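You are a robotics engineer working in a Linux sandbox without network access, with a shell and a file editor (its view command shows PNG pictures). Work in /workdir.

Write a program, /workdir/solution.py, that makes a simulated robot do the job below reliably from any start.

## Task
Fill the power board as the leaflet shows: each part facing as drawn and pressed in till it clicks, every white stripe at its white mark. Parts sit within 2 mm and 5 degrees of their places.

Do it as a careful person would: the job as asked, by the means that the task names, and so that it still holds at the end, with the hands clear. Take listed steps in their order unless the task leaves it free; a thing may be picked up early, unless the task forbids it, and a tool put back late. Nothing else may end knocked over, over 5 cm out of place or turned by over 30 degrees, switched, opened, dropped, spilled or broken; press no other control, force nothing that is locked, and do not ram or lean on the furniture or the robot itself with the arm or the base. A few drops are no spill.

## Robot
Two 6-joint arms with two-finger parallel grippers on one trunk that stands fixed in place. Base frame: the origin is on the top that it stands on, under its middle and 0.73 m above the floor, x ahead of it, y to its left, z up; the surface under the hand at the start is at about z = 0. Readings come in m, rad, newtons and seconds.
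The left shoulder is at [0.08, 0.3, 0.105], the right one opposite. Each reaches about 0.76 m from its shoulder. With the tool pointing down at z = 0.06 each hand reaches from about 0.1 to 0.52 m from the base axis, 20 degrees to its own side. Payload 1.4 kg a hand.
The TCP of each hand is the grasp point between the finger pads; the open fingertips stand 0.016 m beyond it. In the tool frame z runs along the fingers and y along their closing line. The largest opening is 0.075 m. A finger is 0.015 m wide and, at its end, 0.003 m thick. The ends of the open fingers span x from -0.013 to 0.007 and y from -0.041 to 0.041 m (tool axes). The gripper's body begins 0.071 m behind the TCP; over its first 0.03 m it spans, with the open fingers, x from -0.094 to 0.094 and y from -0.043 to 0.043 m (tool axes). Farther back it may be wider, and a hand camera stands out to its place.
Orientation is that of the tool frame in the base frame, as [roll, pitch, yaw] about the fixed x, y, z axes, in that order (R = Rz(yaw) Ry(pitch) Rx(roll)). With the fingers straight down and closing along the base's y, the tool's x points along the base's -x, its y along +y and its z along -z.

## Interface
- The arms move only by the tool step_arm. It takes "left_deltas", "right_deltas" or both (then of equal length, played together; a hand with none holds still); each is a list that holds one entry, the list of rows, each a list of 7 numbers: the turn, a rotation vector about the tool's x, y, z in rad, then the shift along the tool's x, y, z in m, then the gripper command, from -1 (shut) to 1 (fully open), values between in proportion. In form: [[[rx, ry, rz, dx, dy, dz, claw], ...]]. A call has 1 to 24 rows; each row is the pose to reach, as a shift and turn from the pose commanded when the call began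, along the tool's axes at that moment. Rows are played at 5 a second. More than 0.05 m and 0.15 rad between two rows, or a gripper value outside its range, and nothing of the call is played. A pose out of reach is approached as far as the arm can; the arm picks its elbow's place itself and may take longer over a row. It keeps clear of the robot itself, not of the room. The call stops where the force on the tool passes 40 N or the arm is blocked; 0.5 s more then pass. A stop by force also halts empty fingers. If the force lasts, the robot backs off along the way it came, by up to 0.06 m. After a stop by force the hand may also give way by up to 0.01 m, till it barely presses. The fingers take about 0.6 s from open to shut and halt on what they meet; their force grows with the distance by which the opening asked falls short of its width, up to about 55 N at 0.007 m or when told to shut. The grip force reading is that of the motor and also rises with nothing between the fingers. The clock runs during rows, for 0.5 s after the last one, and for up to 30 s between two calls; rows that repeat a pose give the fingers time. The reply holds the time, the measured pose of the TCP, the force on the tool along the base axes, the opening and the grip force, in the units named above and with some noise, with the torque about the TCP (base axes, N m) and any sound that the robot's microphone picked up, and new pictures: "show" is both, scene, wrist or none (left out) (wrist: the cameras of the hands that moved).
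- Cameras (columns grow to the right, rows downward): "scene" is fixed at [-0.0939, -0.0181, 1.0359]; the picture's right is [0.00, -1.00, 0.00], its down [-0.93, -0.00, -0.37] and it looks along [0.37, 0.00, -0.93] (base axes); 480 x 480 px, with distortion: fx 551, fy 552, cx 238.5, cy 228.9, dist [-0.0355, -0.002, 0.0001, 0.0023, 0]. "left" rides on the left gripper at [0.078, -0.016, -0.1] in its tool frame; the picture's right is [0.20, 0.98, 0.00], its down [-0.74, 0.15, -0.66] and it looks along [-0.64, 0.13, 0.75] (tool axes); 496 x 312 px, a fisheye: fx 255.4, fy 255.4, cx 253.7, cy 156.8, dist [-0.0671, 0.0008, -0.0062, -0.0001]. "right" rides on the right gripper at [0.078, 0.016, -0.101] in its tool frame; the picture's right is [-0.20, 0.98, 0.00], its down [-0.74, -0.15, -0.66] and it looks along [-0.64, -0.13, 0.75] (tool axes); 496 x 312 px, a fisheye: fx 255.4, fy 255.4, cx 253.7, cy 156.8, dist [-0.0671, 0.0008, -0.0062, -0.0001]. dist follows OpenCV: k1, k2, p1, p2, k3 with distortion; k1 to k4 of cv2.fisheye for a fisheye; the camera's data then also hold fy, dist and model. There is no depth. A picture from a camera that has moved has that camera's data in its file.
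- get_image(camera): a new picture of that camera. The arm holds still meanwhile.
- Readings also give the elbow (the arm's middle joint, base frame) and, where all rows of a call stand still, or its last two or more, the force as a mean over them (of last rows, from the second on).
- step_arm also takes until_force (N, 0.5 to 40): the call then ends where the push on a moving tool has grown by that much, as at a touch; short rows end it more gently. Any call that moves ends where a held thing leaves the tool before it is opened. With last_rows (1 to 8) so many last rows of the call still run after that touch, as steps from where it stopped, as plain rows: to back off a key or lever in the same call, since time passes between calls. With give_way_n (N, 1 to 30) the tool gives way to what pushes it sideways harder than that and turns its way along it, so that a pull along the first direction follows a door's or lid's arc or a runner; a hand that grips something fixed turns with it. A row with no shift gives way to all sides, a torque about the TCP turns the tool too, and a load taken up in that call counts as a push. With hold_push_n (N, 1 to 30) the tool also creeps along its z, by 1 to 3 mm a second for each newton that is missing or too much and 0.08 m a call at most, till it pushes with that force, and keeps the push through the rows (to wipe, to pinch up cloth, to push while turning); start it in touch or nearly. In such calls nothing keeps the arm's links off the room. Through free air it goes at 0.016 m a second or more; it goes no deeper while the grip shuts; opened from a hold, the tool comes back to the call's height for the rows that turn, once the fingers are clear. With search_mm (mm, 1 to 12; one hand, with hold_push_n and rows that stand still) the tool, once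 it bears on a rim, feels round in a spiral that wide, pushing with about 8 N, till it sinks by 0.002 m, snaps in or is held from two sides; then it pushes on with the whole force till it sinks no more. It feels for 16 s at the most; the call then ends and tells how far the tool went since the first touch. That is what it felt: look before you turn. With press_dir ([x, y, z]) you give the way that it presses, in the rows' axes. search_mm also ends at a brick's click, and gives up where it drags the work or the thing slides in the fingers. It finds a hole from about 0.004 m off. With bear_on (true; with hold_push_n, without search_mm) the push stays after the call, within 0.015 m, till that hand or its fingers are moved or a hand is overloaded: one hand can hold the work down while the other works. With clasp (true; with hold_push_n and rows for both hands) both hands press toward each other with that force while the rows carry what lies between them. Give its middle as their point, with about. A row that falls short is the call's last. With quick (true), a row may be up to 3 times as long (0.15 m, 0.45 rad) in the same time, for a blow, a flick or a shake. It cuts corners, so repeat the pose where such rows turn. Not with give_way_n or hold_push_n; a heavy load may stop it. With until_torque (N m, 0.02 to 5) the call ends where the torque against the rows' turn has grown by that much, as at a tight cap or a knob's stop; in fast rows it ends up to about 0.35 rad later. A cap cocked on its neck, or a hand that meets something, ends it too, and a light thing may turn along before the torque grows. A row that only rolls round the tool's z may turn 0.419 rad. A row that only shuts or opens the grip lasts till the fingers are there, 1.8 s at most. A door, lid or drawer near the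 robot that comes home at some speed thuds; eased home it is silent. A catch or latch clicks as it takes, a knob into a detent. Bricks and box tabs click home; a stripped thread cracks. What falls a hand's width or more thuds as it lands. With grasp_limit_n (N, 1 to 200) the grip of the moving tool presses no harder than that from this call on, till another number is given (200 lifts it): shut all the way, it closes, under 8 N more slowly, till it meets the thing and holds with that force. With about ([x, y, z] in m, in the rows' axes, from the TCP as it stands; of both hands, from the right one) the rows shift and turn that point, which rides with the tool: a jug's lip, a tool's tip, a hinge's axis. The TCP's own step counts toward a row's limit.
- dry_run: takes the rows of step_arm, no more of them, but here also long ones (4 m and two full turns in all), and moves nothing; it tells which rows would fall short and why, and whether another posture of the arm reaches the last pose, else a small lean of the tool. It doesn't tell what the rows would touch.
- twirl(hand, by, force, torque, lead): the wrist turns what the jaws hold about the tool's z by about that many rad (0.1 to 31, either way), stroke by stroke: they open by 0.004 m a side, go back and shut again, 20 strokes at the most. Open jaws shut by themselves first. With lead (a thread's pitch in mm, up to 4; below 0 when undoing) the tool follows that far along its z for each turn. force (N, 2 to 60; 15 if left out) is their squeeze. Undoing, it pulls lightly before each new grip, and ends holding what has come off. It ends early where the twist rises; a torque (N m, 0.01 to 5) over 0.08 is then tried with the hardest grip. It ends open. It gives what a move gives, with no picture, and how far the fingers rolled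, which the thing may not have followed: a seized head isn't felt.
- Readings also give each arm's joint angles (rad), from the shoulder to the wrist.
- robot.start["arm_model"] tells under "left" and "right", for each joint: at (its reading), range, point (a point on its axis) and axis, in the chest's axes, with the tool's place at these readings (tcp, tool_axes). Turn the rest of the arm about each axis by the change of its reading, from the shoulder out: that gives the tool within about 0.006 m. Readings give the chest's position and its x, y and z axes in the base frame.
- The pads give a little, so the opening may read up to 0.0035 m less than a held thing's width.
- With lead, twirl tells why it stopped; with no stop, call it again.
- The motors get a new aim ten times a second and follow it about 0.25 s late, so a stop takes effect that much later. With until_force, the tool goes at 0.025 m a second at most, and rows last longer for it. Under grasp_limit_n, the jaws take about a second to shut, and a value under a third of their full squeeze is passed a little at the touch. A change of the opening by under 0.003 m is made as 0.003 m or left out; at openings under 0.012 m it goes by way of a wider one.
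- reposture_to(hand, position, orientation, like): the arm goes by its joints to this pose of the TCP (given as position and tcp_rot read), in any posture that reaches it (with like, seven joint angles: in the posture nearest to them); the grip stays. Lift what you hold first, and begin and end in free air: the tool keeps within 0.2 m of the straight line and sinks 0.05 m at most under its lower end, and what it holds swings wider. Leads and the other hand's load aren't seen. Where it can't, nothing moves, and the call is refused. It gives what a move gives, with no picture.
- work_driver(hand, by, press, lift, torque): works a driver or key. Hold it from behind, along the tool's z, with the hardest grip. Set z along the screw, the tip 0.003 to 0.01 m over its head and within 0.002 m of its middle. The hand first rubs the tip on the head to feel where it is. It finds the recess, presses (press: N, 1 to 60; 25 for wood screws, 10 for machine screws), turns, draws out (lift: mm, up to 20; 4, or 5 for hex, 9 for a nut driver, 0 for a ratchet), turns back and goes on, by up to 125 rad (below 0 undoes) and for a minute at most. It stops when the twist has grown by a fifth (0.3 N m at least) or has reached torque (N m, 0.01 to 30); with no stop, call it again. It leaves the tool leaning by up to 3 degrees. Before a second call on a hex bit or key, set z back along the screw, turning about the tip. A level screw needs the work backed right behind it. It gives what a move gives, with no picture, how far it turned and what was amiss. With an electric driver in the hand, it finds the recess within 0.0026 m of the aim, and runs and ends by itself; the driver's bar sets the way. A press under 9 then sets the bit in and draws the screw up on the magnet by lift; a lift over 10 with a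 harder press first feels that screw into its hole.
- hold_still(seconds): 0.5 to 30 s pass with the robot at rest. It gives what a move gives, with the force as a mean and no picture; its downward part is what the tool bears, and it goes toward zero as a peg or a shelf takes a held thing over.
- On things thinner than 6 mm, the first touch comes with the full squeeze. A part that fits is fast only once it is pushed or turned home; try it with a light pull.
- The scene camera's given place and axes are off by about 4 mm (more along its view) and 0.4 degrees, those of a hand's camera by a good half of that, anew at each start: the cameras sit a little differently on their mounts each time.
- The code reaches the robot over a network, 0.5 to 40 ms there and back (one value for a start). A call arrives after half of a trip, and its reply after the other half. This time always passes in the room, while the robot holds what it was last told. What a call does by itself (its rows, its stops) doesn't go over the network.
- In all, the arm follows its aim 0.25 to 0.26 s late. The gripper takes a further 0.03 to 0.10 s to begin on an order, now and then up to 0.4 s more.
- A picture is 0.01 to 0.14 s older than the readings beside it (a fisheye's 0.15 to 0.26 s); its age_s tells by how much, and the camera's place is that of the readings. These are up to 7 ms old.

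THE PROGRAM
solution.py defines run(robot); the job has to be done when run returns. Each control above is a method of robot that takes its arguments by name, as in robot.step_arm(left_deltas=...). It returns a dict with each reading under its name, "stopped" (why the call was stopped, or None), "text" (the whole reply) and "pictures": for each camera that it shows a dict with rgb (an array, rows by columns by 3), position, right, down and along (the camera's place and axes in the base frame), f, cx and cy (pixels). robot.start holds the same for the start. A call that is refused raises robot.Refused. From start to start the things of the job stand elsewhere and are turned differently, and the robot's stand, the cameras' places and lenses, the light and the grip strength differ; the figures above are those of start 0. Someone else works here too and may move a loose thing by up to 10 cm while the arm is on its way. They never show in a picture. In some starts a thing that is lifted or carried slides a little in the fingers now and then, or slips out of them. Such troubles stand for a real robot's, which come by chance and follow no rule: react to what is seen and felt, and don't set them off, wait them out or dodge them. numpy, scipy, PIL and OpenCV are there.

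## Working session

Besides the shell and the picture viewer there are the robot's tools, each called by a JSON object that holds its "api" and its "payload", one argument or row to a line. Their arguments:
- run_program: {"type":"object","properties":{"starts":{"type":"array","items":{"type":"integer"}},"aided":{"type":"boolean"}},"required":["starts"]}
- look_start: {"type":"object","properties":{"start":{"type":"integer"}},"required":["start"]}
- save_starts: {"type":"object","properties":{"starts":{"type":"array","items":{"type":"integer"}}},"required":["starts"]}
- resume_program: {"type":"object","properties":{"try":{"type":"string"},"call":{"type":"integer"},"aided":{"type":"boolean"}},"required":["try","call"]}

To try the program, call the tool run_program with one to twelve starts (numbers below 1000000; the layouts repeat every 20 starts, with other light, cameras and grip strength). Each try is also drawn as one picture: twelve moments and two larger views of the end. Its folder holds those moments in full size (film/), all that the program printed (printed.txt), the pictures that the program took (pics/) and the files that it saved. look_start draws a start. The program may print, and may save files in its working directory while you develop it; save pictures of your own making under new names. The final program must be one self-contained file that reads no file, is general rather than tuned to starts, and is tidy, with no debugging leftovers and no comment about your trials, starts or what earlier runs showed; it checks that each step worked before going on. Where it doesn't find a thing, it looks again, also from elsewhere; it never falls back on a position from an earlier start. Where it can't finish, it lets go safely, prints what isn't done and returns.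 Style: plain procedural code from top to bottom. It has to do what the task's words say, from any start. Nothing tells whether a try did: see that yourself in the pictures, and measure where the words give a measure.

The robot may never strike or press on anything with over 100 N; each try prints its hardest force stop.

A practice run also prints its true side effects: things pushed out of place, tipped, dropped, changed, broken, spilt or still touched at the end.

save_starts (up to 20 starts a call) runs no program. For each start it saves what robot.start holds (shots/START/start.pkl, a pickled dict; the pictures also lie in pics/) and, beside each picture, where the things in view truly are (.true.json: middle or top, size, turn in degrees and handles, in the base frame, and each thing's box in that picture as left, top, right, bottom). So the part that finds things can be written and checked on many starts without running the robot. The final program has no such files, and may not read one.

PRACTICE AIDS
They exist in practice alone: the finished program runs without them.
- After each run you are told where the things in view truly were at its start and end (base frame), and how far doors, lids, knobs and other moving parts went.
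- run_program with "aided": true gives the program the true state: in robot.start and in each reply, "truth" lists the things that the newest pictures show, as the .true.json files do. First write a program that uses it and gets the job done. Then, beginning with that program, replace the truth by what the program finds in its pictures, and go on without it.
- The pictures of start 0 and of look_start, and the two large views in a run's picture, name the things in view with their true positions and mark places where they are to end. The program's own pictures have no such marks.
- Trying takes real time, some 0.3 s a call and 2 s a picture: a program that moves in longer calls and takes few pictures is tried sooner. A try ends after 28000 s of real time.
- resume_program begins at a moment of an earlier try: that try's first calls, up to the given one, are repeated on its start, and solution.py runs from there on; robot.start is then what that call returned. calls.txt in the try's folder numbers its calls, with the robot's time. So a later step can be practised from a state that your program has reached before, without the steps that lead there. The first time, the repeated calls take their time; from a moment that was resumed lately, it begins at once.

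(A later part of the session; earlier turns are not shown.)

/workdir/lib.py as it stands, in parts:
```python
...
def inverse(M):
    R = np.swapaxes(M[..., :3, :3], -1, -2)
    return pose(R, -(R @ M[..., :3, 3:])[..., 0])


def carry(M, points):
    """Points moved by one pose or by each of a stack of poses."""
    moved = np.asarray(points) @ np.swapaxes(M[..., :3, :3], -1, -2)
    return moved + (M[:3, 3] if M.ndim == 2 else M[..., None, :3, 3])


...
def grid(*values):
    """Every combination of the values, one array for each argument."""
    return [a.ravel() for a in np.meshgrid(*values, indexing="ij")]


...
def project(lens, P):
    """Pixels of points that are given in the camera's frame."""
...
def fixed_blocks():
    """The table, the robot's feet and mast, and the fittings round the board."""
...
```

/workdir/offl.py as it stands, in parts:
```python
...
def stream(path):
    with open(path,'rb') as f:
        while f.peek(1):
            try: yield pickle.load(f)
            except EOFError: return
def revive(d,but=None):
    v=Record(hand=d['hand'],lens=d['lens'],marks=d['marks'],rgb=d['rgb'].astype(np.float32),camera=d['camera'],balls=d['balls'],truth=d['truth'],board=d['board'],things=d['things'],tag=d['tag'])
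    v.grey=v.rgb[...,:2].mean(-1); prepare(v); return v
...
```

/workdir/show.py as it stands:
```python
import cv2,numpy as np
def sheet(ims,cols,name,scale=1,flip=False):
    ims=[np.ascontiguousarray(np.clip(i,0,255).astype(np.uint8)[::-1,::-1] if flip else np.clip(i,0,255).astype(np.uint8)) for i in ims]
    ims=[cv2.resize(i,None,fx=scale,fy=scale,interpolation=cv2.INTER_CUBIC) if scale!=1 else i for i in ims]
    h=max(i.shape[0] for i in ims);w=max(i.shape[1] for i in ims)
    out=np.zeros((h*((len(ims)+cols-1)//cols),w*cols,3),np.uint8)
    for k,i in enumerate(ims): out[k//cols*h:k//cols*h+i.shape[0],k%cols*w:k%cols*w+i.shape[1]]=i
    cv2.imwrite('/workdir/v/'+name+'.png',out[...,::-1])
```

{"api": "run_program", "payload": {
  "starts": [1,2,3,9,12,15,16,18],
  "aided": true
}}

```text
start 1: the program ran to its end; ended at 701 s after 420 calls; force stops 0; side effects: none; picture: runs/020_start1/film.png
truly, at the start (base frame, m): striped capacitor middle [0.246, 0.125, 0.018], turned -151.0 degrees; striped capacitor middle [0.405, 0.138, 0.018], turned -82.0 degrees; striped capacitor middle [0.5, -0.094, 0.018], turned -42.0 degrees; board relay middle [0.242, -0.255, 0.008], turned 117.0 degrees; board relay middle [0.113, -0.045, 0.008], turned -50.0 degrees; ring choke middle [0.173, -0.254, 0.008], turned -97.0 degrees; finned rectifier middle [0.499, -0.508, 0.013], turned -16.0 degrees; board transformer middle [0.323, -0.488, 0.019], turned -5.0 degrees; terminal block middle [0.195, -0.341, 0.008], turned 57.0 degrees; cartridge fuse middle [0.476, -0.147, 0.005], turned 34.0 degrees; cartridge fuse middle [0.224, -0.148, 0.005], turned 156.0 degrees; control card middle [0.463, -0.294, 0.006], turned 154.0 degrees; gas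 nozzle middle [0.36, 0.2, 0.039], turned -90.0 degrees; grey parts pad middle [0.35, -0.405, 0.011], turned -90.0 degrees; copper contact tip middle [0.26, 0.255, 0.021], turned -90.0 degrees; contact tip rack middle [0.26, 0.255, 0.006], turned -90.0 degrees
truly, at the end (base frame, m): striped capacitor middle [0.5, -0.094, 0.018], turned -42.0 degrees; board relay middle [0.242, -0.255, 0.008], turned 117.0 degrees; board relay middle [0.113, -0.045, 0.008], turned -50.0 degrees; ring choke middle [0.173, -0.254, 0.008], turned -97.0 degrees; finned rectifier middle [0.499, -0.508, 0.013], turned -16.0 degrees; board transformer middle [0.323, -0.488, 0.019], turned -5.0 degrees; terminal block middle [0.195, -0.341, 0.008], turned 57.0 degrees; cartridge fuse middle [0.289, -0.212, 0.029], turned 90.0 degrees; cartridge fuse middle [0.316, -0.212, 0.029], turned 90.0 degrees; control card middle [0.337, -0.266, 0.044], turned -90.0 degrees; gas diffuser middle [0.26, 0.4, 0.011], turned -90.0 degrees; grey parts pad middle [0.35, -0.405, 0.011], turned -90.0 degrees; copper contact tip middle [0.26, 0.255, 0.021], turned -90.0 degrees; push rivet middle [0.24, -0.572, 0.014], turned -90.0 degrees; contact tip rack middle [0.26, 0.255, 0.006], turned -90.0 degrees; fan housing middle [0.36, -0.605, 0.021], turned -90.0 degrees
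True S12+14(tra781/109)(fus381/12) [-0.1, -0.4, -0.0] 111.8
0 fus E0.9 E0.6(386/23) Pr top 12N Ir1 90s 
1 fus lose-fus E0.0(439/35) S4+1(fus293/56) lose-fus E0.0(293/56) S4+0-fus S12+1 E0.7 Pr Hr! Hr! Hr! Dr? E0.9 Pr top 12N Ir1 316s 
7 con E1.1 Pr? E1.3 Pr? E1.2 Pr? E1.0 Pr! E1.2 Pr Hr Hl 12N Ir1 177s 
t701 cpu95 mem441

start 2: the program ran to its end; ended at 728 s after 422 calls; force stops 0; side effects: none; picture: runs/020_start2/film.png
truly, at the start (base frame, m): striped capacitor middle [0.058, 0.123, 0.018], turned 173.0 degrees; striped capacitor middle [0.319, 0.362, 0.018], turned -11.0 degrees; striped capacitor middle [0.233, 0.357, 0.017], turned 2.0 degrees; board relay middle [0.431, 0.145, 0.008], turned -176.0 degrees; board relay middle [0.147, 0.145, 0.008], turned -21.0 degrees; ring choke middle [0.113, 0.065, 0.008], turned -111.0 degrees; finned rectifier middle [0.079, -0.076, 0.013], turned 133.0 degrees; board transformer middle [0.238, -0.256, 0.016], turned 175.0 degrees; terminal block middle [0.461, -0.238, 0.008], turned -3.0 degrees; cartridge fuse middle [0.218, -0.187, 0.017], turned -102.0 degrees; cartridge fuse middle [0.222, 0.181, 0.005], turned -12.0 degrees; control card middle [0.196, 0.048, 0.011], turned -138.0 degrees; fan housing middle [0.31, -0.355, 0.021], turned -90.0 degrees; pink parts pad middle [0.3, 0.255, 0.006], turned -90.0 degrees; gas nozzle middle [0.31, 0.45, 0.039], turned -90.0 degrees; grey parts pad middle [0.312, -0.139, 0.011], turned -94.0 degrees
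truly, at the end (base frame, m): striped capacitor middle [0.058, 0.123, 0.018], turned 173.0 degrees; striped capacitor middle [0.319, 0.362, 0.018], turned -11.0 degrees; striped capacitor middle [0.233, 0.357, 0.017], turned 2.0 degrees; board relay middle [0.431, 0.145, 0.008], turned -176.0 degrees; board relay middle [0.147, 0.145, 0.008], turned -21.0 degrees; ring choke middle [0.113, 0.065, 0.008], turned -111.0 degrees; finned rectifier middle [0.35, -0.022, 0.038], turned -90.0 degrees; board transformer middle [0.238, -0.256, 0.016], turned 175.0 degrees; terminal block middle [0.461, -0.238, 0.008], turned -3.0 degrees; cartridge fuse middle [0.266, 0.038, 0.029], turned -90.0 degrees; cartridge fuse middle [0.197, 0.189, 0.005], turned -23.0 degrees; control card middle [0.196, 0.048, 0.011], turned -138.0 degrees; gas nozzle middle [0.31, 0.45, 0.039], turned -90.0 degrees; fan housing middle [0.31, -0.355, 0.021], turned -90.0 degrees; push rivet middle [0.19, -0.412, 0.014], turned -90.0 degrees; push rivet middle [0.19, -0.457, 0.014], turned -90.0 degrees
True S12+14(tra542/44)(fus337/77) [0.7, -1.4, 0.0] 107.8
0 fus E1.1 lose-fus E0.0(337/77) S4+1(fus313/48) E0.5(317/61) Pr top 12N Ir1 118s 
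1 fus E0.5(328/84) E0.6(333/89) Gl? lose-fus E0.0(338/89) S4+0-fus S12+1(fus235/90) lose-fus E0.0(235/90) S4+1(fus263/83) lose-fus E0.0(263/83) S4+0-fus S12+1 E1.0 Gl? lose-fus E0.0(53/11) S4+1(fus79/15) lose-fus E0.0(79/15) S4+1(fus224/4) lose-fus E0.0(224/4) S4+1(fus361/76) lose-fus E0.0(361/76) 395s FAILED
8 rec S4+1(fus352/81) E0.8 Pr Hr 17N Il1 102s 
t728 cpu102 mem435

start 3: the program ran to its end; ended at 716 s after 421 calls; force stops 0; side effects: none; picture: runs/020_start3/film.png
truly, at the start (base frame, m): striped capacitor middle [0.474, 0.431, 0.018], turned -116.0 degrees; striped capacitor middle [0.475, 0.177, 0.018], turned -20.0 degrees; striped capacitor middle [0.198, 0.132, 0.018], turned 17.0 degrees; board relay middle [0.492, 0.24, 0.008], turned -151.0 degrees; board relay middle [0.391, 0.406, 0.008], turned -13.0 degrees; ring choke middle [0.454, 0.106, 0.008], turned -69.0 degrees; finned rectifier middle [0.254, -0.202, 0.013], turned 176.0 degrees; board transformer middle [0.087, -0.094, 0.022], turned -114.0 degrees; terminal block middle [0.223, 0.049, 0.008], turned -114.0 degrees; cartridge fuse middle [0.276, -0.035, 0.005], turned 11.0 degrees; cartridge fuse middle [0.218, 0.229, 0.005], turned -70.0 degrees; control card middle [0.394, -0.132, 0.018], turned 123.0 degrees; fan housing middle [0.36, -0.305, 0.021], turned -90.0 degrees; pink parts pad middle [0.35, 0.305, 0.006], turned -90.0 degrees; push rivet middle [0.24, -0.272, 0.014], turned -90.0 degrees; push rivet middle [0.24, -0.317, 0.014], turned -90.0 degrees
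truly, at the end (base frame, m): striped capacitor middle [0.474, 0.431, 0.018], turned -116.0 degrees; striped capacitor middle [0.475, 0.177, 0.018], turned -20.0 degrees; striped capacitor middle [0.198, 0.132, 0.018], turned 17.0 degrees; board relay middle [0.297, 0.187, 0.029], turned -90.0 degrees; board relay middle [0.297, 0.144, 0.029], turned -90.0 degrees; ring choke middle [0.454, 0.106, 0.008], turned -69.0 degrees; finned rectifier middle [0.254, -0.202, 0.013], turned 176.0 degrees; board transformer middle [0.087, -0.094, 0.022], turned -114.0 degrees; terminal block middle [0.223, 0.049, 0.008], turned -114.0 degrees; cartridge fuse middle [0.252, -0.045, 0.005], turned 6.0 degrees; cartridge fuse middle [0.316, 0.088, 0.029], turned -90.0 degrees; control card middle [0.394, -0.134, 0.018], turned 125.0 degrees; push rivet middle [0.24, -0.407, 0.014], turned -90.0 degrees; gas nozzle middle [0.36, 0.5, 0.039], turned -90.0 degrees; push rivet middle [0.24, -0.362, 0.014], turned -90.0 degrees; shaft cap middle [0.27, -0.49, 0.006], turned -90.0 degrees
True S12+14 [2.1, -1.9, 0.0] 114.4
0 fus E1.1 E0.9 Pl top 17N Il1 86s 
1 fus Gr? lose-fus E0.0(61/5) S4+1 E0.9 Gr? lose-fus E0.0(54/1) S4+1(fus219/43) lose-fus E0.0(219/43) S4+1(fus454/47) lose-fus E0.0 S4+1(fus26/75) lose-fus E0.0(26/75) S4+1(fus423/54) lose-fus E0.0(423/54) S4+1(fus304/7) E0.5(310/88) lose-fus E0.0(310/88) S4+1(fus95/44) lose-fus E0.0(95/44) S4+1(fus281/57) E0.5(291/7) 340s FAILED
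2 rel E1.1 E1.0 Pl Hl 17N Ir1 97s 
3 rel Pl Hl 12N Ir1 74s 
t716 cpu98 mem405

start 9: the program ran to its end; ended at 536 s after 334 calls; force stops 0; side effects: none; picture: runs/020_start9/film.png
truly, at the start (base frame, m): striped capacitor middle [0.532, 0.284, 0.018], turned 168.0 degrees; striped capacitor middle [0.247, 0.049, 0.018], turned -72.0 degrees; striped capacitor middle [0.504, 0.003, 0.018], turned 141.0 degrees; board relay middle [0.337, 0.322, 0.008], turned -23.0 degrees; board relay middle [0.209, 0.289, 0.008], turned -97.0 degrees; ring choke middle [0.253, -0.053, 0.008], turned -4.0 degrees; finned rectifier middle [0.468, -0.099, 0.013], turned -36.0 degrees; board transformer middle [0.486, -0.174, 0.016], turned -99.0 degrees; terminal block middle [0.093, -0.095, 0.008], turned 96.0 degrees; cartridge fuse middle [0.49, -0.252, 0.005], turned -106.0 degrees; cartridge fuse middle [0.167, 0.166, 0.005], turned 77.0 degrees; control card middle [0.175, -0.171, 0.006], turned -140.0 degrees; gas nozzle middle [0.36, 0.4, 0.039], turned -90.0 degrees; pink parts pad middle [0.35, 0.205, 0.006], turned -90.0 degrees; grey parts pad middle [0.35, -0.205, 0.011], turned -90.0 degrees; fan housing middle [0.36, -0.405, 0.021], turned -90.0 degrees
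truly, at the end (base frame, m): striped capacitor middle [0.532, 0.284, 0.018], turned 168.0 degrees; striped capacitor middle [0.247, 0.049, 0.018], turned -72.0 degrees; striped capacitor middle [0.504, 0.003, 0.018], turned 141.0 degrees; board relay middle [0.337, 0.322, 0.008], turned -23.0 degrees; board relay middle [0.209, 0.289, 0.008], turned -97.0 degrees; ring choke middle [0.348, 0.008, 0.034], turned -90.0 degrees; finned rectifier middle [0.468, -0.099, 0.013], turned -36.0 degrees; board transformer middle [0.346, 0.075, 0.037], turned -91.0 degrees; terminal block middle [0.295, -0.078, 0.028], turned -91.0 degrees; cartridge fuse middle [0.49, -0.252, 0.005], turned -106.0 degrees; cartridge fuse middle [0.167, 0.166, 0.005], turned 77.0 degrees; control card middle [0.175, -0.171, 0.006], turned -140.0 degrees; gas nozzle middle [0.36, 0.4, 0.039], turned -90.0 degrees; copper contact tip middle [0.26, 0.455, 0.021], turned -90.0 degrees; push rivet middle [0.24, -0.417, 0.014], turned -90.0 degrees; fan housing middle [0.36, -0.405, 0.021], turned -90.0 degrees
True S12+14(fus282/72) [-1.2, 4.2, 0.0] 109.3
5 cho E1.1(7/86) Pr! E1.1 Gr? E1.1 Pl Hl Hr Hl 17N Ir1 224s 
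4 ter E1.2 Pr Hr 17N Il2 97s 
6 tra E1.1 Pr Hr 17N Il1 99s 
t536 cpu71 mem427

start 12: the program ran to its end; ended at 511 s after 315 calls; force stops 0; side effects: none; picture: runs/020_start12/film.png
truly, at the start (base frame, m): striped capacitor middle [0.543, 0.165, 0.018], turned -84.0 degrees; striped capacitor middle [0.24, -0.044, 0.018], turned 13.0 degrees; striped capacitor middle [0.231, -0.146, 0.018], turned 179.0 degrees; board relay middle [0.102, 0.059, 0.008], turned -6.0 degrees; board relay middle [0.479, -0.13, 0.008], turned -52.0 degrees; ring choke middle [0.215, -0.218, 0.008], turned 30.0 degrees; finned rectifier middle [0.474, -0.199, 0.013], turned -118.0 degrees; board transformer middle [0.188, -0.405, 0.022], turned -41.0 degrees; terminal block middle [0.15, -0.311, 0.008], turned 76.0 degrees; cartridge fuse middle [0.475, -0.028, 0.005], turned 39.0 degrees; cartridge fuse middle [0.265, 0.083, 0.005], turned -8.0 degrees; control card middle [0.576, -0.367, 0.006], turned 26.0 degrees; gas nozzle middle [0.36, 0.3, 0.039], turned -90.0 degrees; grey parts pad middle [0.35, -0.305, 0.011], turned -90.0 degrees; copper contact tip middle [0.26, 0.355, 0.021], turned -90.0 degrees; contact tip rack middle [0.26, 0.355, 0.006], turned -90.0 degrees
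truly, at the end (base frame, m): striped capacitor middle [0.543, 0.165, 0.018], turned -84.0 degrees; striped capacitor middle [0.24, -0.044, 0.018], turned 13.0 degrees; striped capacitor middle [0.231, -0.146, 0.018], turned 179.0 degrees; board relay middle [0.102, 0.059, 0.008], turned -6.0 degrees; board relay middle [0.479, -0.13, 0.008], turned -52.0 degrees; ring choke middle [0.215, -0.218, 0.008], turned 30.0 degrees; finned rectifier middle [0.474, -0.199, 0.013], turned -118.0 degrees; board transformer middle [0.188, -0.405, 0.022], turned -41.0 degrees; terminal block middle [0.295, -0.178, 0.028], turned -90.0 degrees; cartridge fuse middle [0.316, -0.112, 0.029], turned -90.0 degrees; cartridge fuse middle [0.289, -0.113, 0.029], turned -90.0 degrees; control card middle [0.576, -0.367, 0.006], turned 26.0 degrees; copper contact tip middle [0.26, 0.355, 0.021], turned -90.0 degrees; push rivet middle [0.24, -0.472, 0.014], turned -90.0 degrees; contact tip rack middle [0.26, 0.355, 0.006], turned -90.0 degrees; gas diffuser middle [0.26, 0.5, 0.011], turned -90.0 degrees
True S12+14(fus287/69) [-2.1, -0.3, 0.0] 100.4
0 fus E1.0 lose-fus E0.0(287/69) S4+1 E0.9 Pr top 12N Ir1 125s 
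1 fus Pr top 12N Ir1 49s 
4 ter E1.0(1/11) Pr! E0.8(6/175) Gr? E1.0(3/11) Gr? lose-ter E0.0(52/13) S4+1 E1.0(4/13) Pr Hr Hl 17N Ir1 232s 
t511 cpu75 mem425

start 15: the program ran to its end; ended at 832 s after 498 calls; force stops 0; side effects: none; picture: runs/020_start15/film.png
truly, at the start (base frame, m): striped capacitor middle [0.475, 0.127, 0.018], turned 82.0 degrees; striped capacitor middle [0.256, 0.231, 0.023], turned -140.0 degrees; striped capacitor middle [0.154, 0.318, 0.018], turned -83.0 degrees; board relay middle [0.15, 0.23, 0.008], turned 10.0 degrees; board relay middle [0.478, 0.224, 0.008], turned -148.0 degrees; ring choke middle [0.332, 0.423, 0.008], turned 45.0 degrees; finned rectifier middle [0.4, -0.199, 0.013], turned 15.0 degrees; board transformer middle [0.222, 0.082, 0.016], turned -99.0 degrees; terminal block middle [0.226, 0.009, 0.008], turned 163.0 degrees; cartridge fuse middle [0.116, -0.065, 0.005], turned -166.0 degrees; cartridge fuse middle [0.377, -0.15, 0.017], turned -149.0 degrees; control card middle [0.477, 0.007, 0.006], turned -118.0 degrees; fan housing middle [0.36, -0.305, 0.021], turned -90.0 degrees; pink parts pad middle [0.35, 0.305, 0.006], turned -90.0 degrees; push rivet middle [0.24, -0.272, 0.014], turned -90.0 degrees; push rivet middle [0.24, -0.317, 0.014], turned -90.0 degrees
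truly, at the end (base frame, m): striped capacitor middle [0.399, 0.183, 0.043], turned -90.0 degrees; striped capacitor middle [0.399, 0.138, 0.043], turned -90.0 degrees; striped capacitor middle [0.167, -0.161, 0.018], turned -118.0 degrees; board relay middle [0.15, 0.23, 0.008], turned 10.0 degrees; board relay middle [0.478, 0.224, 0.008], turned -148.0 degrees; ring choke middle [0.332, 0.423, 0.008], turned 45.0 degrees; finned rectifier middle [0.4, -0.199, 0.013], turned 15.0 degrees; board transformer middle [0.222, 0.082, 0.016], turned -99.0 degrees; terminal block middle [0.226, 0.009, 0.008], turned 163.0 degrees; cartridge fuse middle [0.116, -0.065, 0.005], turned -166.0 degrees; cartridge fuse middle [0.377, -0.15, 0.017], turned -149.0 degrees; control card middle [0.477, 0.007, 0.006], turned -118.0 degrees; push rivet middle [0.24, -0.407, 0.014], turned -90.0 degrees; gas nozzle middle [0.36, 0.5, 0.039], turned -90.0 degrees; push rivet middle [0.24, -0.362, 0.014], turned -90.0 degrees; shaft cap middle [0.27, -0.49, 0.006], turned -90.0 degrees
True S12+14 [-1.3, 2.5, 0.1] 112.2
9 cap E1.3(6/0) E1.1 E1.1 Pr? Pr? Pr? Pr? Pl? Pl Hl? Dl? E0.9 Pr Hr 17N Il2 278s 
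10 cap Pl? Pl Hl 17N Ir1 96s 
11 cap Pr! E1.4 Pl! E1.3 Pl? Pl! E1.1 Gl? E1.3 Pl! E1.2 Pl! E1.3 Pr? Pl! E1.2 Gl? E1.2 Pl Hl 329s FAILED
t832 cpu203 mem430

start 16: the program ran to its end; ended at 741 s after 434 calls; force stops 0; side effects: torch leaflet was pushed out of place; picture: runs/020_start16/film.png
truly, at the start (base frame, m): striped capacitor middle [0.237, -0.12, 0.018], turned -132.0 degrees; striped capacitor middle [0.135, 0.007, 0.018], turned -21.0 degrees; striped capacitor middle [0.223, -0.258, 0.018], turned 162.0 degrees; board relay middle [0.478, -0.109, 0.008], turned 160.0 degrees; board relay middle [0.473, 0.134, 0.008], turned -17.0 degrees; ring choke middle [0.455, -0.301, 0.008], turned 108.0 degrees; finned rectifier middle [0.267, -0.493, 0.013], turned 78.0 degrees; board transformer middle [0.153, -0.273, 0.022], turned 28.0 degrees; terminal block middle [0.463, -0.196, 0.008], turned -100.0 degrees; cartridge fuse middle [0.132, -0.434, 0.005], turned 103.0 degrees; cartridge fuse middle [0.138, -0.349, 0.005], turned 144.0 degrees; control card middle [0.514, -0.438, 0.006], turned 94.0 degrees; push rivet middle [0.24, -0.617, 0.014], turned -90.0 degrees; push rivet middle [0.24, -0.662, 0.014], turned -90.0 degrees; rivet rack middle [0.24, -0.64, 0.008], turned -90.0 degrees; gas nozzle middle [0.36, 0.2, 0.039], turned -90.0 degrees
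truly, at the end (base frame, m): striped capacitor middle [0.237, -0.12, 0.018], turned -132.0 degrees; striped capacitor middle [0.135, 0.007, 0.018], turned -21.0 degrees; striped capacitor middle [0.223, -0.258, 0.018], turned 162.0 degrees; board relay middle [0.478, -0.109, 0.008], turned 160.0 degrees; board relay middle [0.473, 0.134, 0.008], turned -17.0 degrees; ring choke middle [0.455, -0.301, 0.008], turned 108.0 degrees; finned rectifier middle [0.267, -0.493, 0.013], turned 78.0 degrees; board transformer middle [0.346, -0.125, 0.037], turned -91.0 degrees; terminal block middle [0.463, -0.196, 0.008], turned -100.0 degrees; cartridge fuse middle [0.289, -0.213, 0.029], turned -90.0 degrees; cartridge fuse middle [0.316, -0.212, 0.029], turned 90.0 degrees; control card middle [0.514, -0.438, 0.006], turned 94.0 degrees; gas diffuser middle [0.26, 0.4, 0.011], turned -90.0 degrees; grey parts pad middle [0.35, -0.405, 0.011], turned -90.0 degrees; push rivet middle [0.24, -0.572, 0.014], turned -90.0 degrees; copper contact tip middle [0.26, 0.255, 0.021], turned -90.0 degrees
True S12+14(fus593/8) [1.0, -0.1, 0.0] 117.0
0 fus E0.7 E1.0 E0.6(598/35) Gr? lose-fus E0.0(39/0) S4+1 E0.8 Pr? lose-fus E0.0(63/81) S4+1 E0.9 Pr top 12N Ir1 211s 
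1 fus lose-fus E0.0(454/19) S4+1(fus364/36) lose-fus E0.0(364/36) S4+1(fus137/88) E0.5(130/3) lose-fus E0.0(130/3) S4+1(fus319/10) lose-fus E0.0(319/10) S4+1(fus414/8) lose-fus E0.0(414/8) S4+0-fus S12+1 E0.8 Pr top 12N Ir1 326s 
6 tra E0.8 Pr Hr 17N Il1 82s 
t741 cpu104 mem426

start 18: the program ran to its end; ended at 655 s after 375 calls; force stops 0; side effects: none; picture: runs/020_start18/film.png
truly, at the start (base frame, m): striped capacitor middle [0.292, 0.563, 0.018], turned 41.0 degrees; striped capacitor middle [0.161, 0.376, 0.018], turned 3.0 degrees; striped capacitor middle [0.512, 0.182, 0.017], turned -175.0 degrees; board relay middle [0.157, 0.465, 0.008], turned -136.0 degrees; board relay middle [0.226, 0.158, 0.008], turned -74.0 degrees; finned rectifier middle [0.15, 0.171, 0.013], turned 20.0 degrees; board transformer middle [0.149, 0.082, 0.022], turned 41.0 degrees; terminal block middle [0.494, 0.007, 0.008], turned 60.0 degrees; cartridge fuse middle [0.472, 0.273, 0.005], turned 48.0 degrees; cartridge fuse middle [0.177, -0.047, 0.005], turned 76.0 degrees; control card middle [0.506, -0.107, 0.006], turned 160.0 degrees; fan rotor middle [0.395, -0.365, 0.012], turned -90.0 degrees; fan housing middle [0.36, -0.205, 0.021], turned -90.0 degrees; pink parts pad middle [0.35, 0.405, 0.006], turned -90.0 degrees; push rivet middle [0.24, -0.307, 0.014], turned -90.0 degrees; push rivet middle [0.24, -0.262, 0.014], turned -90.0 degrees
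truly, at the end (base frame, m): striped capacitor middle [0.399, 0.283, 0.043], turned -90.0 degrees; striped capacitor middle [0.399, 0.238, 0.043], turned -90.0 degrees; striped capacitor middle [0.399, 0.193, 0.043], turned -90.0 degrees; board relay middle [0.157, 0.465, 0.008], turned -136.0 degrees; board relay middle [0.226, 0.158, 0.008], turned -74.0 degrees; finned rectifier middle [0.15, 0.171, 0.013], turned 20.0 degrees; board transformer middle [0.149, 0.082, 0.022], turned 41.0 degrees; terminal block middle [0.494, 0.007, 0.008], turned 60.0 degrees; cartridge fuse middle [0.471, 0.273, 0.005], turned 51.0 degrees; cartridge fuse middle [0.177, -0.047, 0.005], turned 76.0 degrees; control card middle [0.506, -0.107, 0.006], turned 160.0 degrees; pink parts pad middle [0.35, 0.405, 0.006], turned -90.0 degrees; shaft cap middle [0.27, -0.39, 0.006], turned -90.0 degrees; finger guard middle [0.35, -0.515, 0.014], turned -90.0 degrees; fan rotor middle [0.395, -0.365, 0.012], turned -90.0 degrees; push rivet middle [0.24, -0.307, 0.014], turned -90.0 degrees
True S12+14(fus278/40) [0.3, -0.4, -0.1] 106.2
9 cap E1.5(5/0) E1.3 E1.3 Pl Hl Hr 17N Il1 155s 
10 cap Pl? Pl Hl Hr Hl? 17N Il1 134s 
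11 cap Gl? E0.8(7/5) Pl? E1.3 Gl? E1.0 Gl? E1.1 Pl Hl Hr 22N Il3 254s 
t656 cpu139 mem451
```

View /workdir/runs/020_start16/film.png

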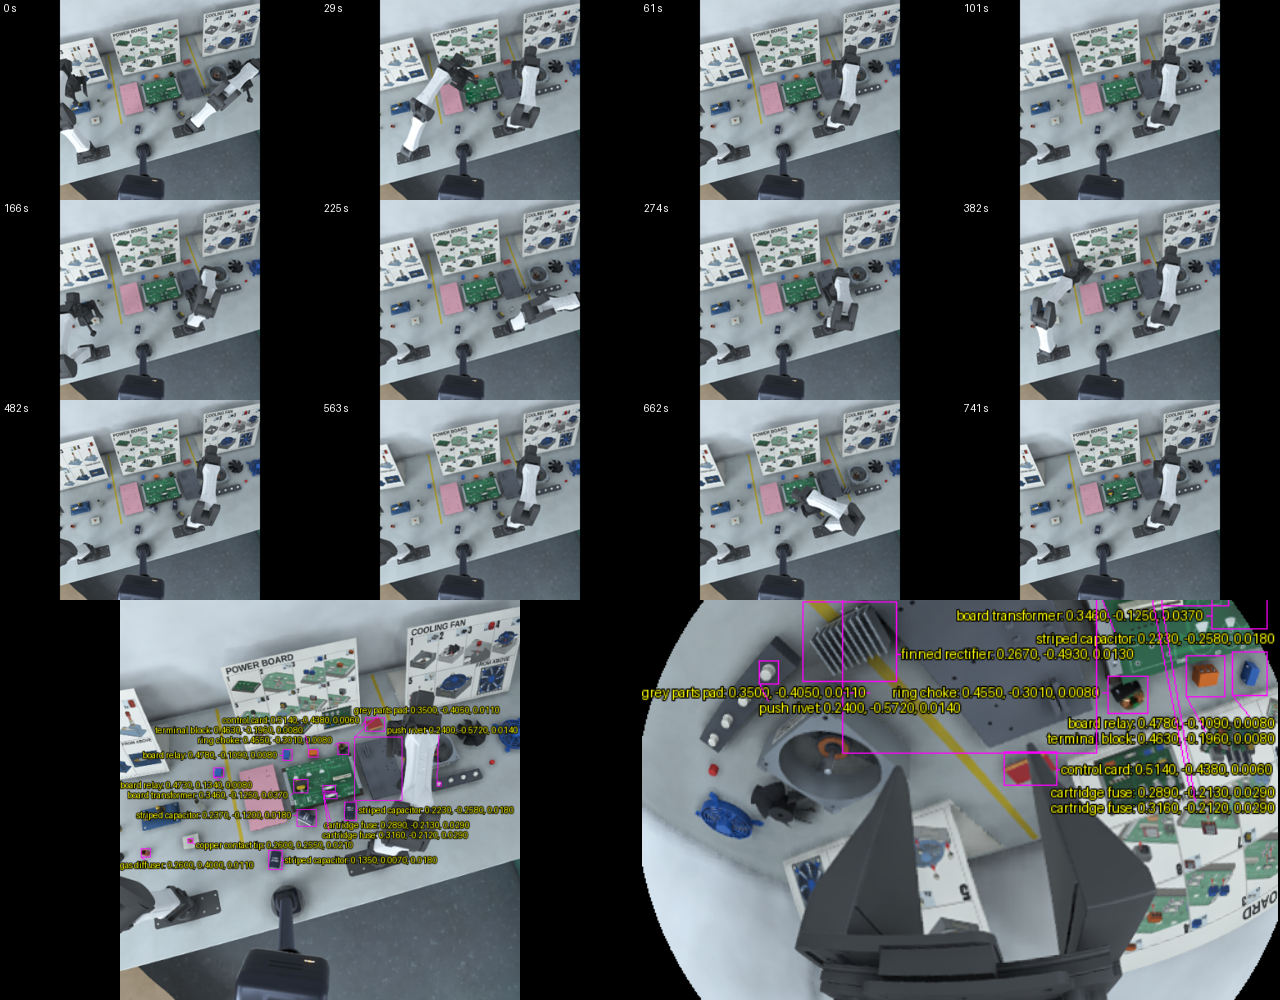

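```bash
cd /workdir && cat offl.py; cat > /tmp/ov.py <<'EOF'
from offl import *
import show,sys
ims=[]
for run in sys.argv[1:]:
  V=[vd for vd in stream(f'runs/{run}/views.pkl') if vd['hand']=='scene']
  for vd in (V[1],V[-1])[:1+('16' in run)]:
    v=revive(vd); im=cv2.resize(vd['rgb'],None,fx=1.5,fy=1.5,interpolation=cv2.INTER_CUBIC)
    for into,half in fixed_blocks()[3:]:
        C=carry(inverse(v.camera)@inverse(into),np.stack(grid((-1,1),(-1,1),(-1,1)),-1)*half)
        for a in range(8):
            for b in (1,2,4):
                if a&b==0:
                    L=np.linspace(C[a],C[a|b],10); cv2.polylines(im,[(project(v.lens,L)*1.5).astype(np.int32)],False,(255,0,0))
    ims.append(im)
show.sheet(ims,2,'a')
EOF
PYTHONPATH=.:$PYTHONPATH python /tmp/ov.py 020_start16 020_start1 020_start12; awk '$1>270 && $1<490 && /follow/ && / l p/' runs/020_start16/trace.txt | cut -c1-170
```

```text
# offline helpers: rebuild logged views
from dev import *
def stream(path):
    with open(path,'rb') as f:
        while f.peek(1):
            try: yield pickle.load(f)
            except EOFError: return
def revive(d,but=None):
    v=Record(hand=d['hand'],lens=d['lens'],marks=d['marks'],rgb=d['rgb'].astype(np.float32),camera=d['camera'],balls=d['balls'],truth=d['truth'],board=d['board'],things=d['things'],tag=d['tag'])
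    v.grey=v.rgb[...,:2].mean(-1); prepare(v); return v
def occlude(v,P,model):
    c=carry(P,model.middle)
    blocks=[b for k,Q,h,p in v.things if np.linalg.norm(carry(Q,model_of(k).middle)-c)>.012 for b in thing_blocks(Record(kind=k),Q)]
    v.depth=depth_image(v,v.balls,blocks)
def true_flip(v,kind,P):
    """index of the flip of P that agrees with the truth, or None"""
    m=model_of(kind); c=carry(P,m.middle); T=[t for t in v.truth if KIND.get(t['name'])==kind]
    if not T: return None
    t=min(T,key=lambda t:np.linalg.norm(t['centre']-c))
    if np.linalg.norm(t['centre']-c)>.015: return None
    Q=P@flips_of(kind)
    yaw=np.degrees(np.arctan2(-Q[:,1,1],-Q[:,0,1])); tilt=np.degrees(np.arccos(Q[:,2,2].clip(-1,1)))
    e=abs((yaw-t['yaw']+180)%360-180)*np.hypot(Q[:,0,1],Q[:,1,1])+abs(tilt-t['tilt'])*2
    if t['centre'][2]<.024 and abs(t['tilt']-90)<3: e=e+30*(Q[:,2,0]<0)
    o=np.argsort(e)
    return o[0] if e[o[0]]<25 and e[o[1]]-e[o[0]]>20 else None
def survey(run):
    """views of a logged survey, and the true things"""
    V=[]
    for vd in stream(f"runs/{run.replace('_','_start')}/views.pkl"):
        if not any(w in vd['tag'] for w in('find_board','learn_arm','run','sweep')): break
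        V.append(vd)
    set_errors(V[-1]['errors']); now.things=[]; now.chance=np.random.default_rng(0); now.unseen=[]; now.lost=[]
    T={}
    for vd in V:
        for t in vd['truth']: T[t['name'],tuple(np.round(t['centre'],2))]=t
    B=true_board(list(T.values())); truth=[]
    for t in T.values():
        if t['name'] in KIND and all(np.linalg.norm(np.subtract(t['centre'],o['centre']))>.01 for o in truth): truth.append(t)
    truth=[Record(kind=KIND[t['name']],t=t,P=board_pose()@inverse(B)@true_pose(t),c=carry(board_pose()@inverse(B),np.array(t['centre']))) for t in truth]
    views=[]
    for vd in V[1:]:
        v=revive(vd); v.camera=board_pose()@inverse(vd['board'])@vd['camera']; v.raw=vd; views.append(v)
    return views,truth
RUNS='017_0 017_4 017_5 017_6 017_7 017_10 018_21 018_22 018_23 018_28 018_29 018_31 018_32 018_33 018_35 018_36 018_38 018_39'.split()
    308.3 follow/travel   l p[319.0,-73.5,122.0] e[1,19,-22,-11,8,6] f[-2.9,3.9,-0.8] w75.0
    334.5 follow/travel   l p[251.3,224.1,81.9] e[-7,-14,7,11,13,-13] f[3.0,-1.2,-0.2] w75.0
    338.6 follow/travel   l p[230.6,244.6,93.6] e[-8,1,8,7,-14,3] f[0.2,-1.1,1.3] w75.0
    343.7 follow/travel   l p[248.6,235.8,89.4] e[6,-11,13,7,14,-8] f[3.6,-0.1,1.1] w75.0
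    347.3 follow/travel   l p[270.2,202.3,72.3] e[-4,19,-21,17,13,11] f[-4.2,1.8,-1.0] w75.0
    349.6 follow/travel   l p[300.1,421.1,171.0] e[-4,-15,-15,-13,-15,-12] f[0.8,0.1,-1.5] w75.0
    362.7 follow/travel   l p[201.6,145.6,106.7] e[4,-11,11,8,-10,-11] f[1.8,-1.4,1.4] w75.0
    366.0 follow/travel   l p[298.9,420.0,169.9] e[-4,13,-18,10,-13,8] f[-2.5,-2.0,-3.6] w75.0
    374.9 follow/travel   l p[164.6,79.9,134.9] e[4,-4,8,-14,-9,9] f[1.4,-1.0,1.1] w75.0
    377.6 follow/travel   l p[368.7,112.3,108.0] e[-2,15,-16,14,-16,9] f[-4.9,0.7,-0.4] w75.0
    383.1 follow/travel   l p[528.9,38.0,65.2] e[3,19,14,-23,12,-13] f[-0.2,0.3,2.2] w75.0
    385.7 follow/travel   l p[543.3,51.4,83.4] e[-3,28,-28,23,-13,10] f[-7.3,2.3,-1.2] w75.0
    388.5 follow/travel   l p[299.8,419.9,170.6] e[-5,-15,13,11,9,-12] f[4.3,1.0,2.6] w75.0
    398.0 follow/travel   l p[516.0,8.9,124.3] e[-1,33,-41,24,-20,3] f[-6.4,2.7,-1.5] w75.0
    400.9 follow/travel   l p[295.9,419.3,171.0] e[-1,-12,14,-4,13,-5] f[2.1,1.7,1.8] w75.0
    441.7 follow/travel   l p[277.3,-92.0,84.2] e[1,17,-8,7,11,-8] f[-2.9,6.0,-2.0] w75.0
    446.8 follow/travel   l p[306.5,-73.9,91.7] e[-6,-27,5,-5,-20,4] f[5.2,-4.6,1.1] w75.0
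    449.9 follow/travel   l p[300.3,419.2,169.7] e[-7,-15,11,13,10,-15] f[3.0,1.0,1.8] w75.0
    470.6 follow/travel   l p[516.2,54.8,76.1] e[2,19,-21,-11,-11,9] f[-6.1,1.4,-0.5] w75.0
    478.0 follow/travel   l p[501.4,35.4,86.1] e[6,-30,11,13,19,-5] f[5.6,-3.9,0.5] w75.0
    482.1 follow/travel   l p[299.4,419.3,170.0] e[-8,-13,11,10,-14,9] f[3.5,0.5,2.2] w75.0Traceback (most recent call last):
  File "/tmp/ov.py", line 8, in <module>
    for into,half in fixed_blocks()[3:]:
                     ~~~~~~~~~~~~^^
  File "/workdir/lib.py", line 858, in fixed_blocks
    level, base = board_pose() @ shift(-now.errors[2] * Z), np.eye(4)
                  ~~~~~~~~~~^^
  File "/workdir/lib.py", line 691, in board_pose
    return pose(turn(now.errors[3] * Z), now.errors[:3])
                     ^^^^^^^^^^
AttributeError: 'types.SimpleNamespace' object has no attribute 'errors'
```

View /workdir/v/a.png

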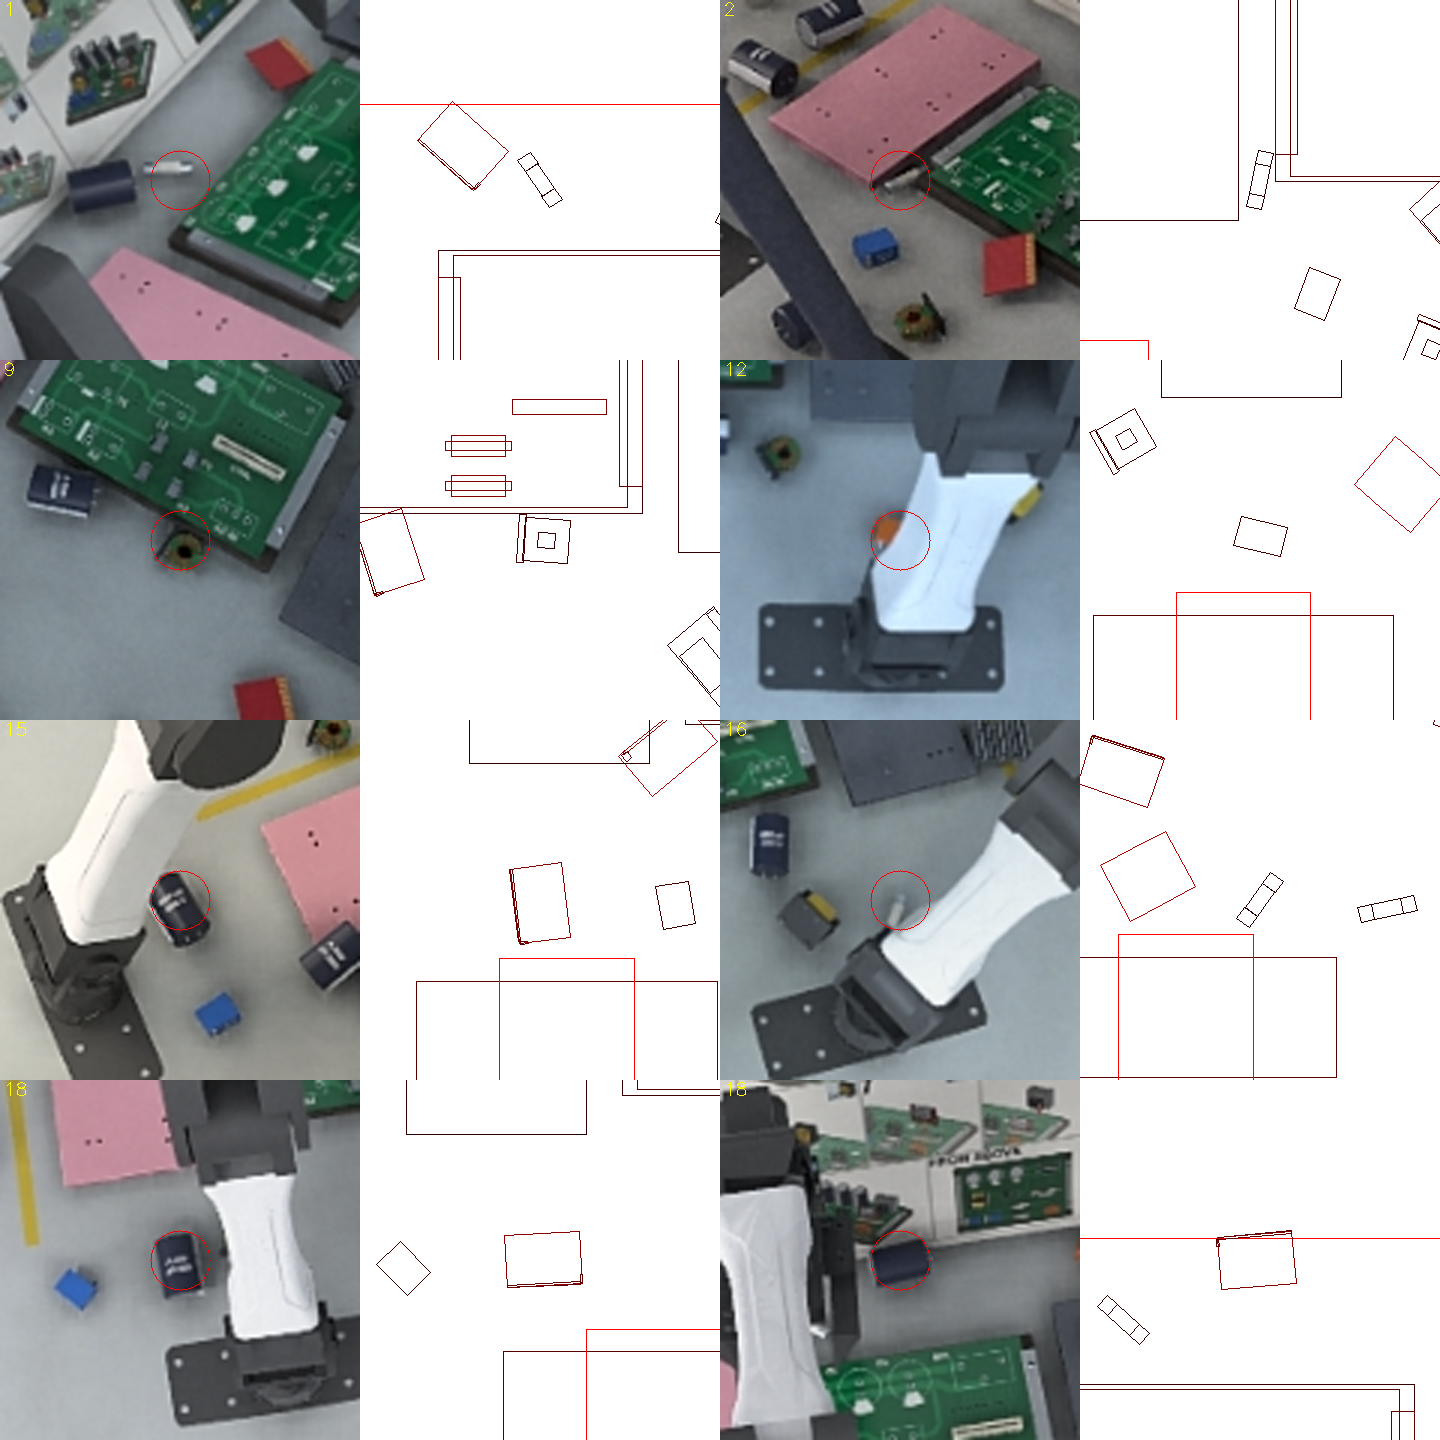

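```bash
cd /workdir && sed -i 's/    v=revive(vd); im=/    set_errors(vd["errors"]); v=revive(vd); im=/' /tmp/ov.py && PYTHONPATH=.:$PYTHONPATH python /tmp/ov.py 020_start16 020_start1 020_start12
```

```text
(no output)
```

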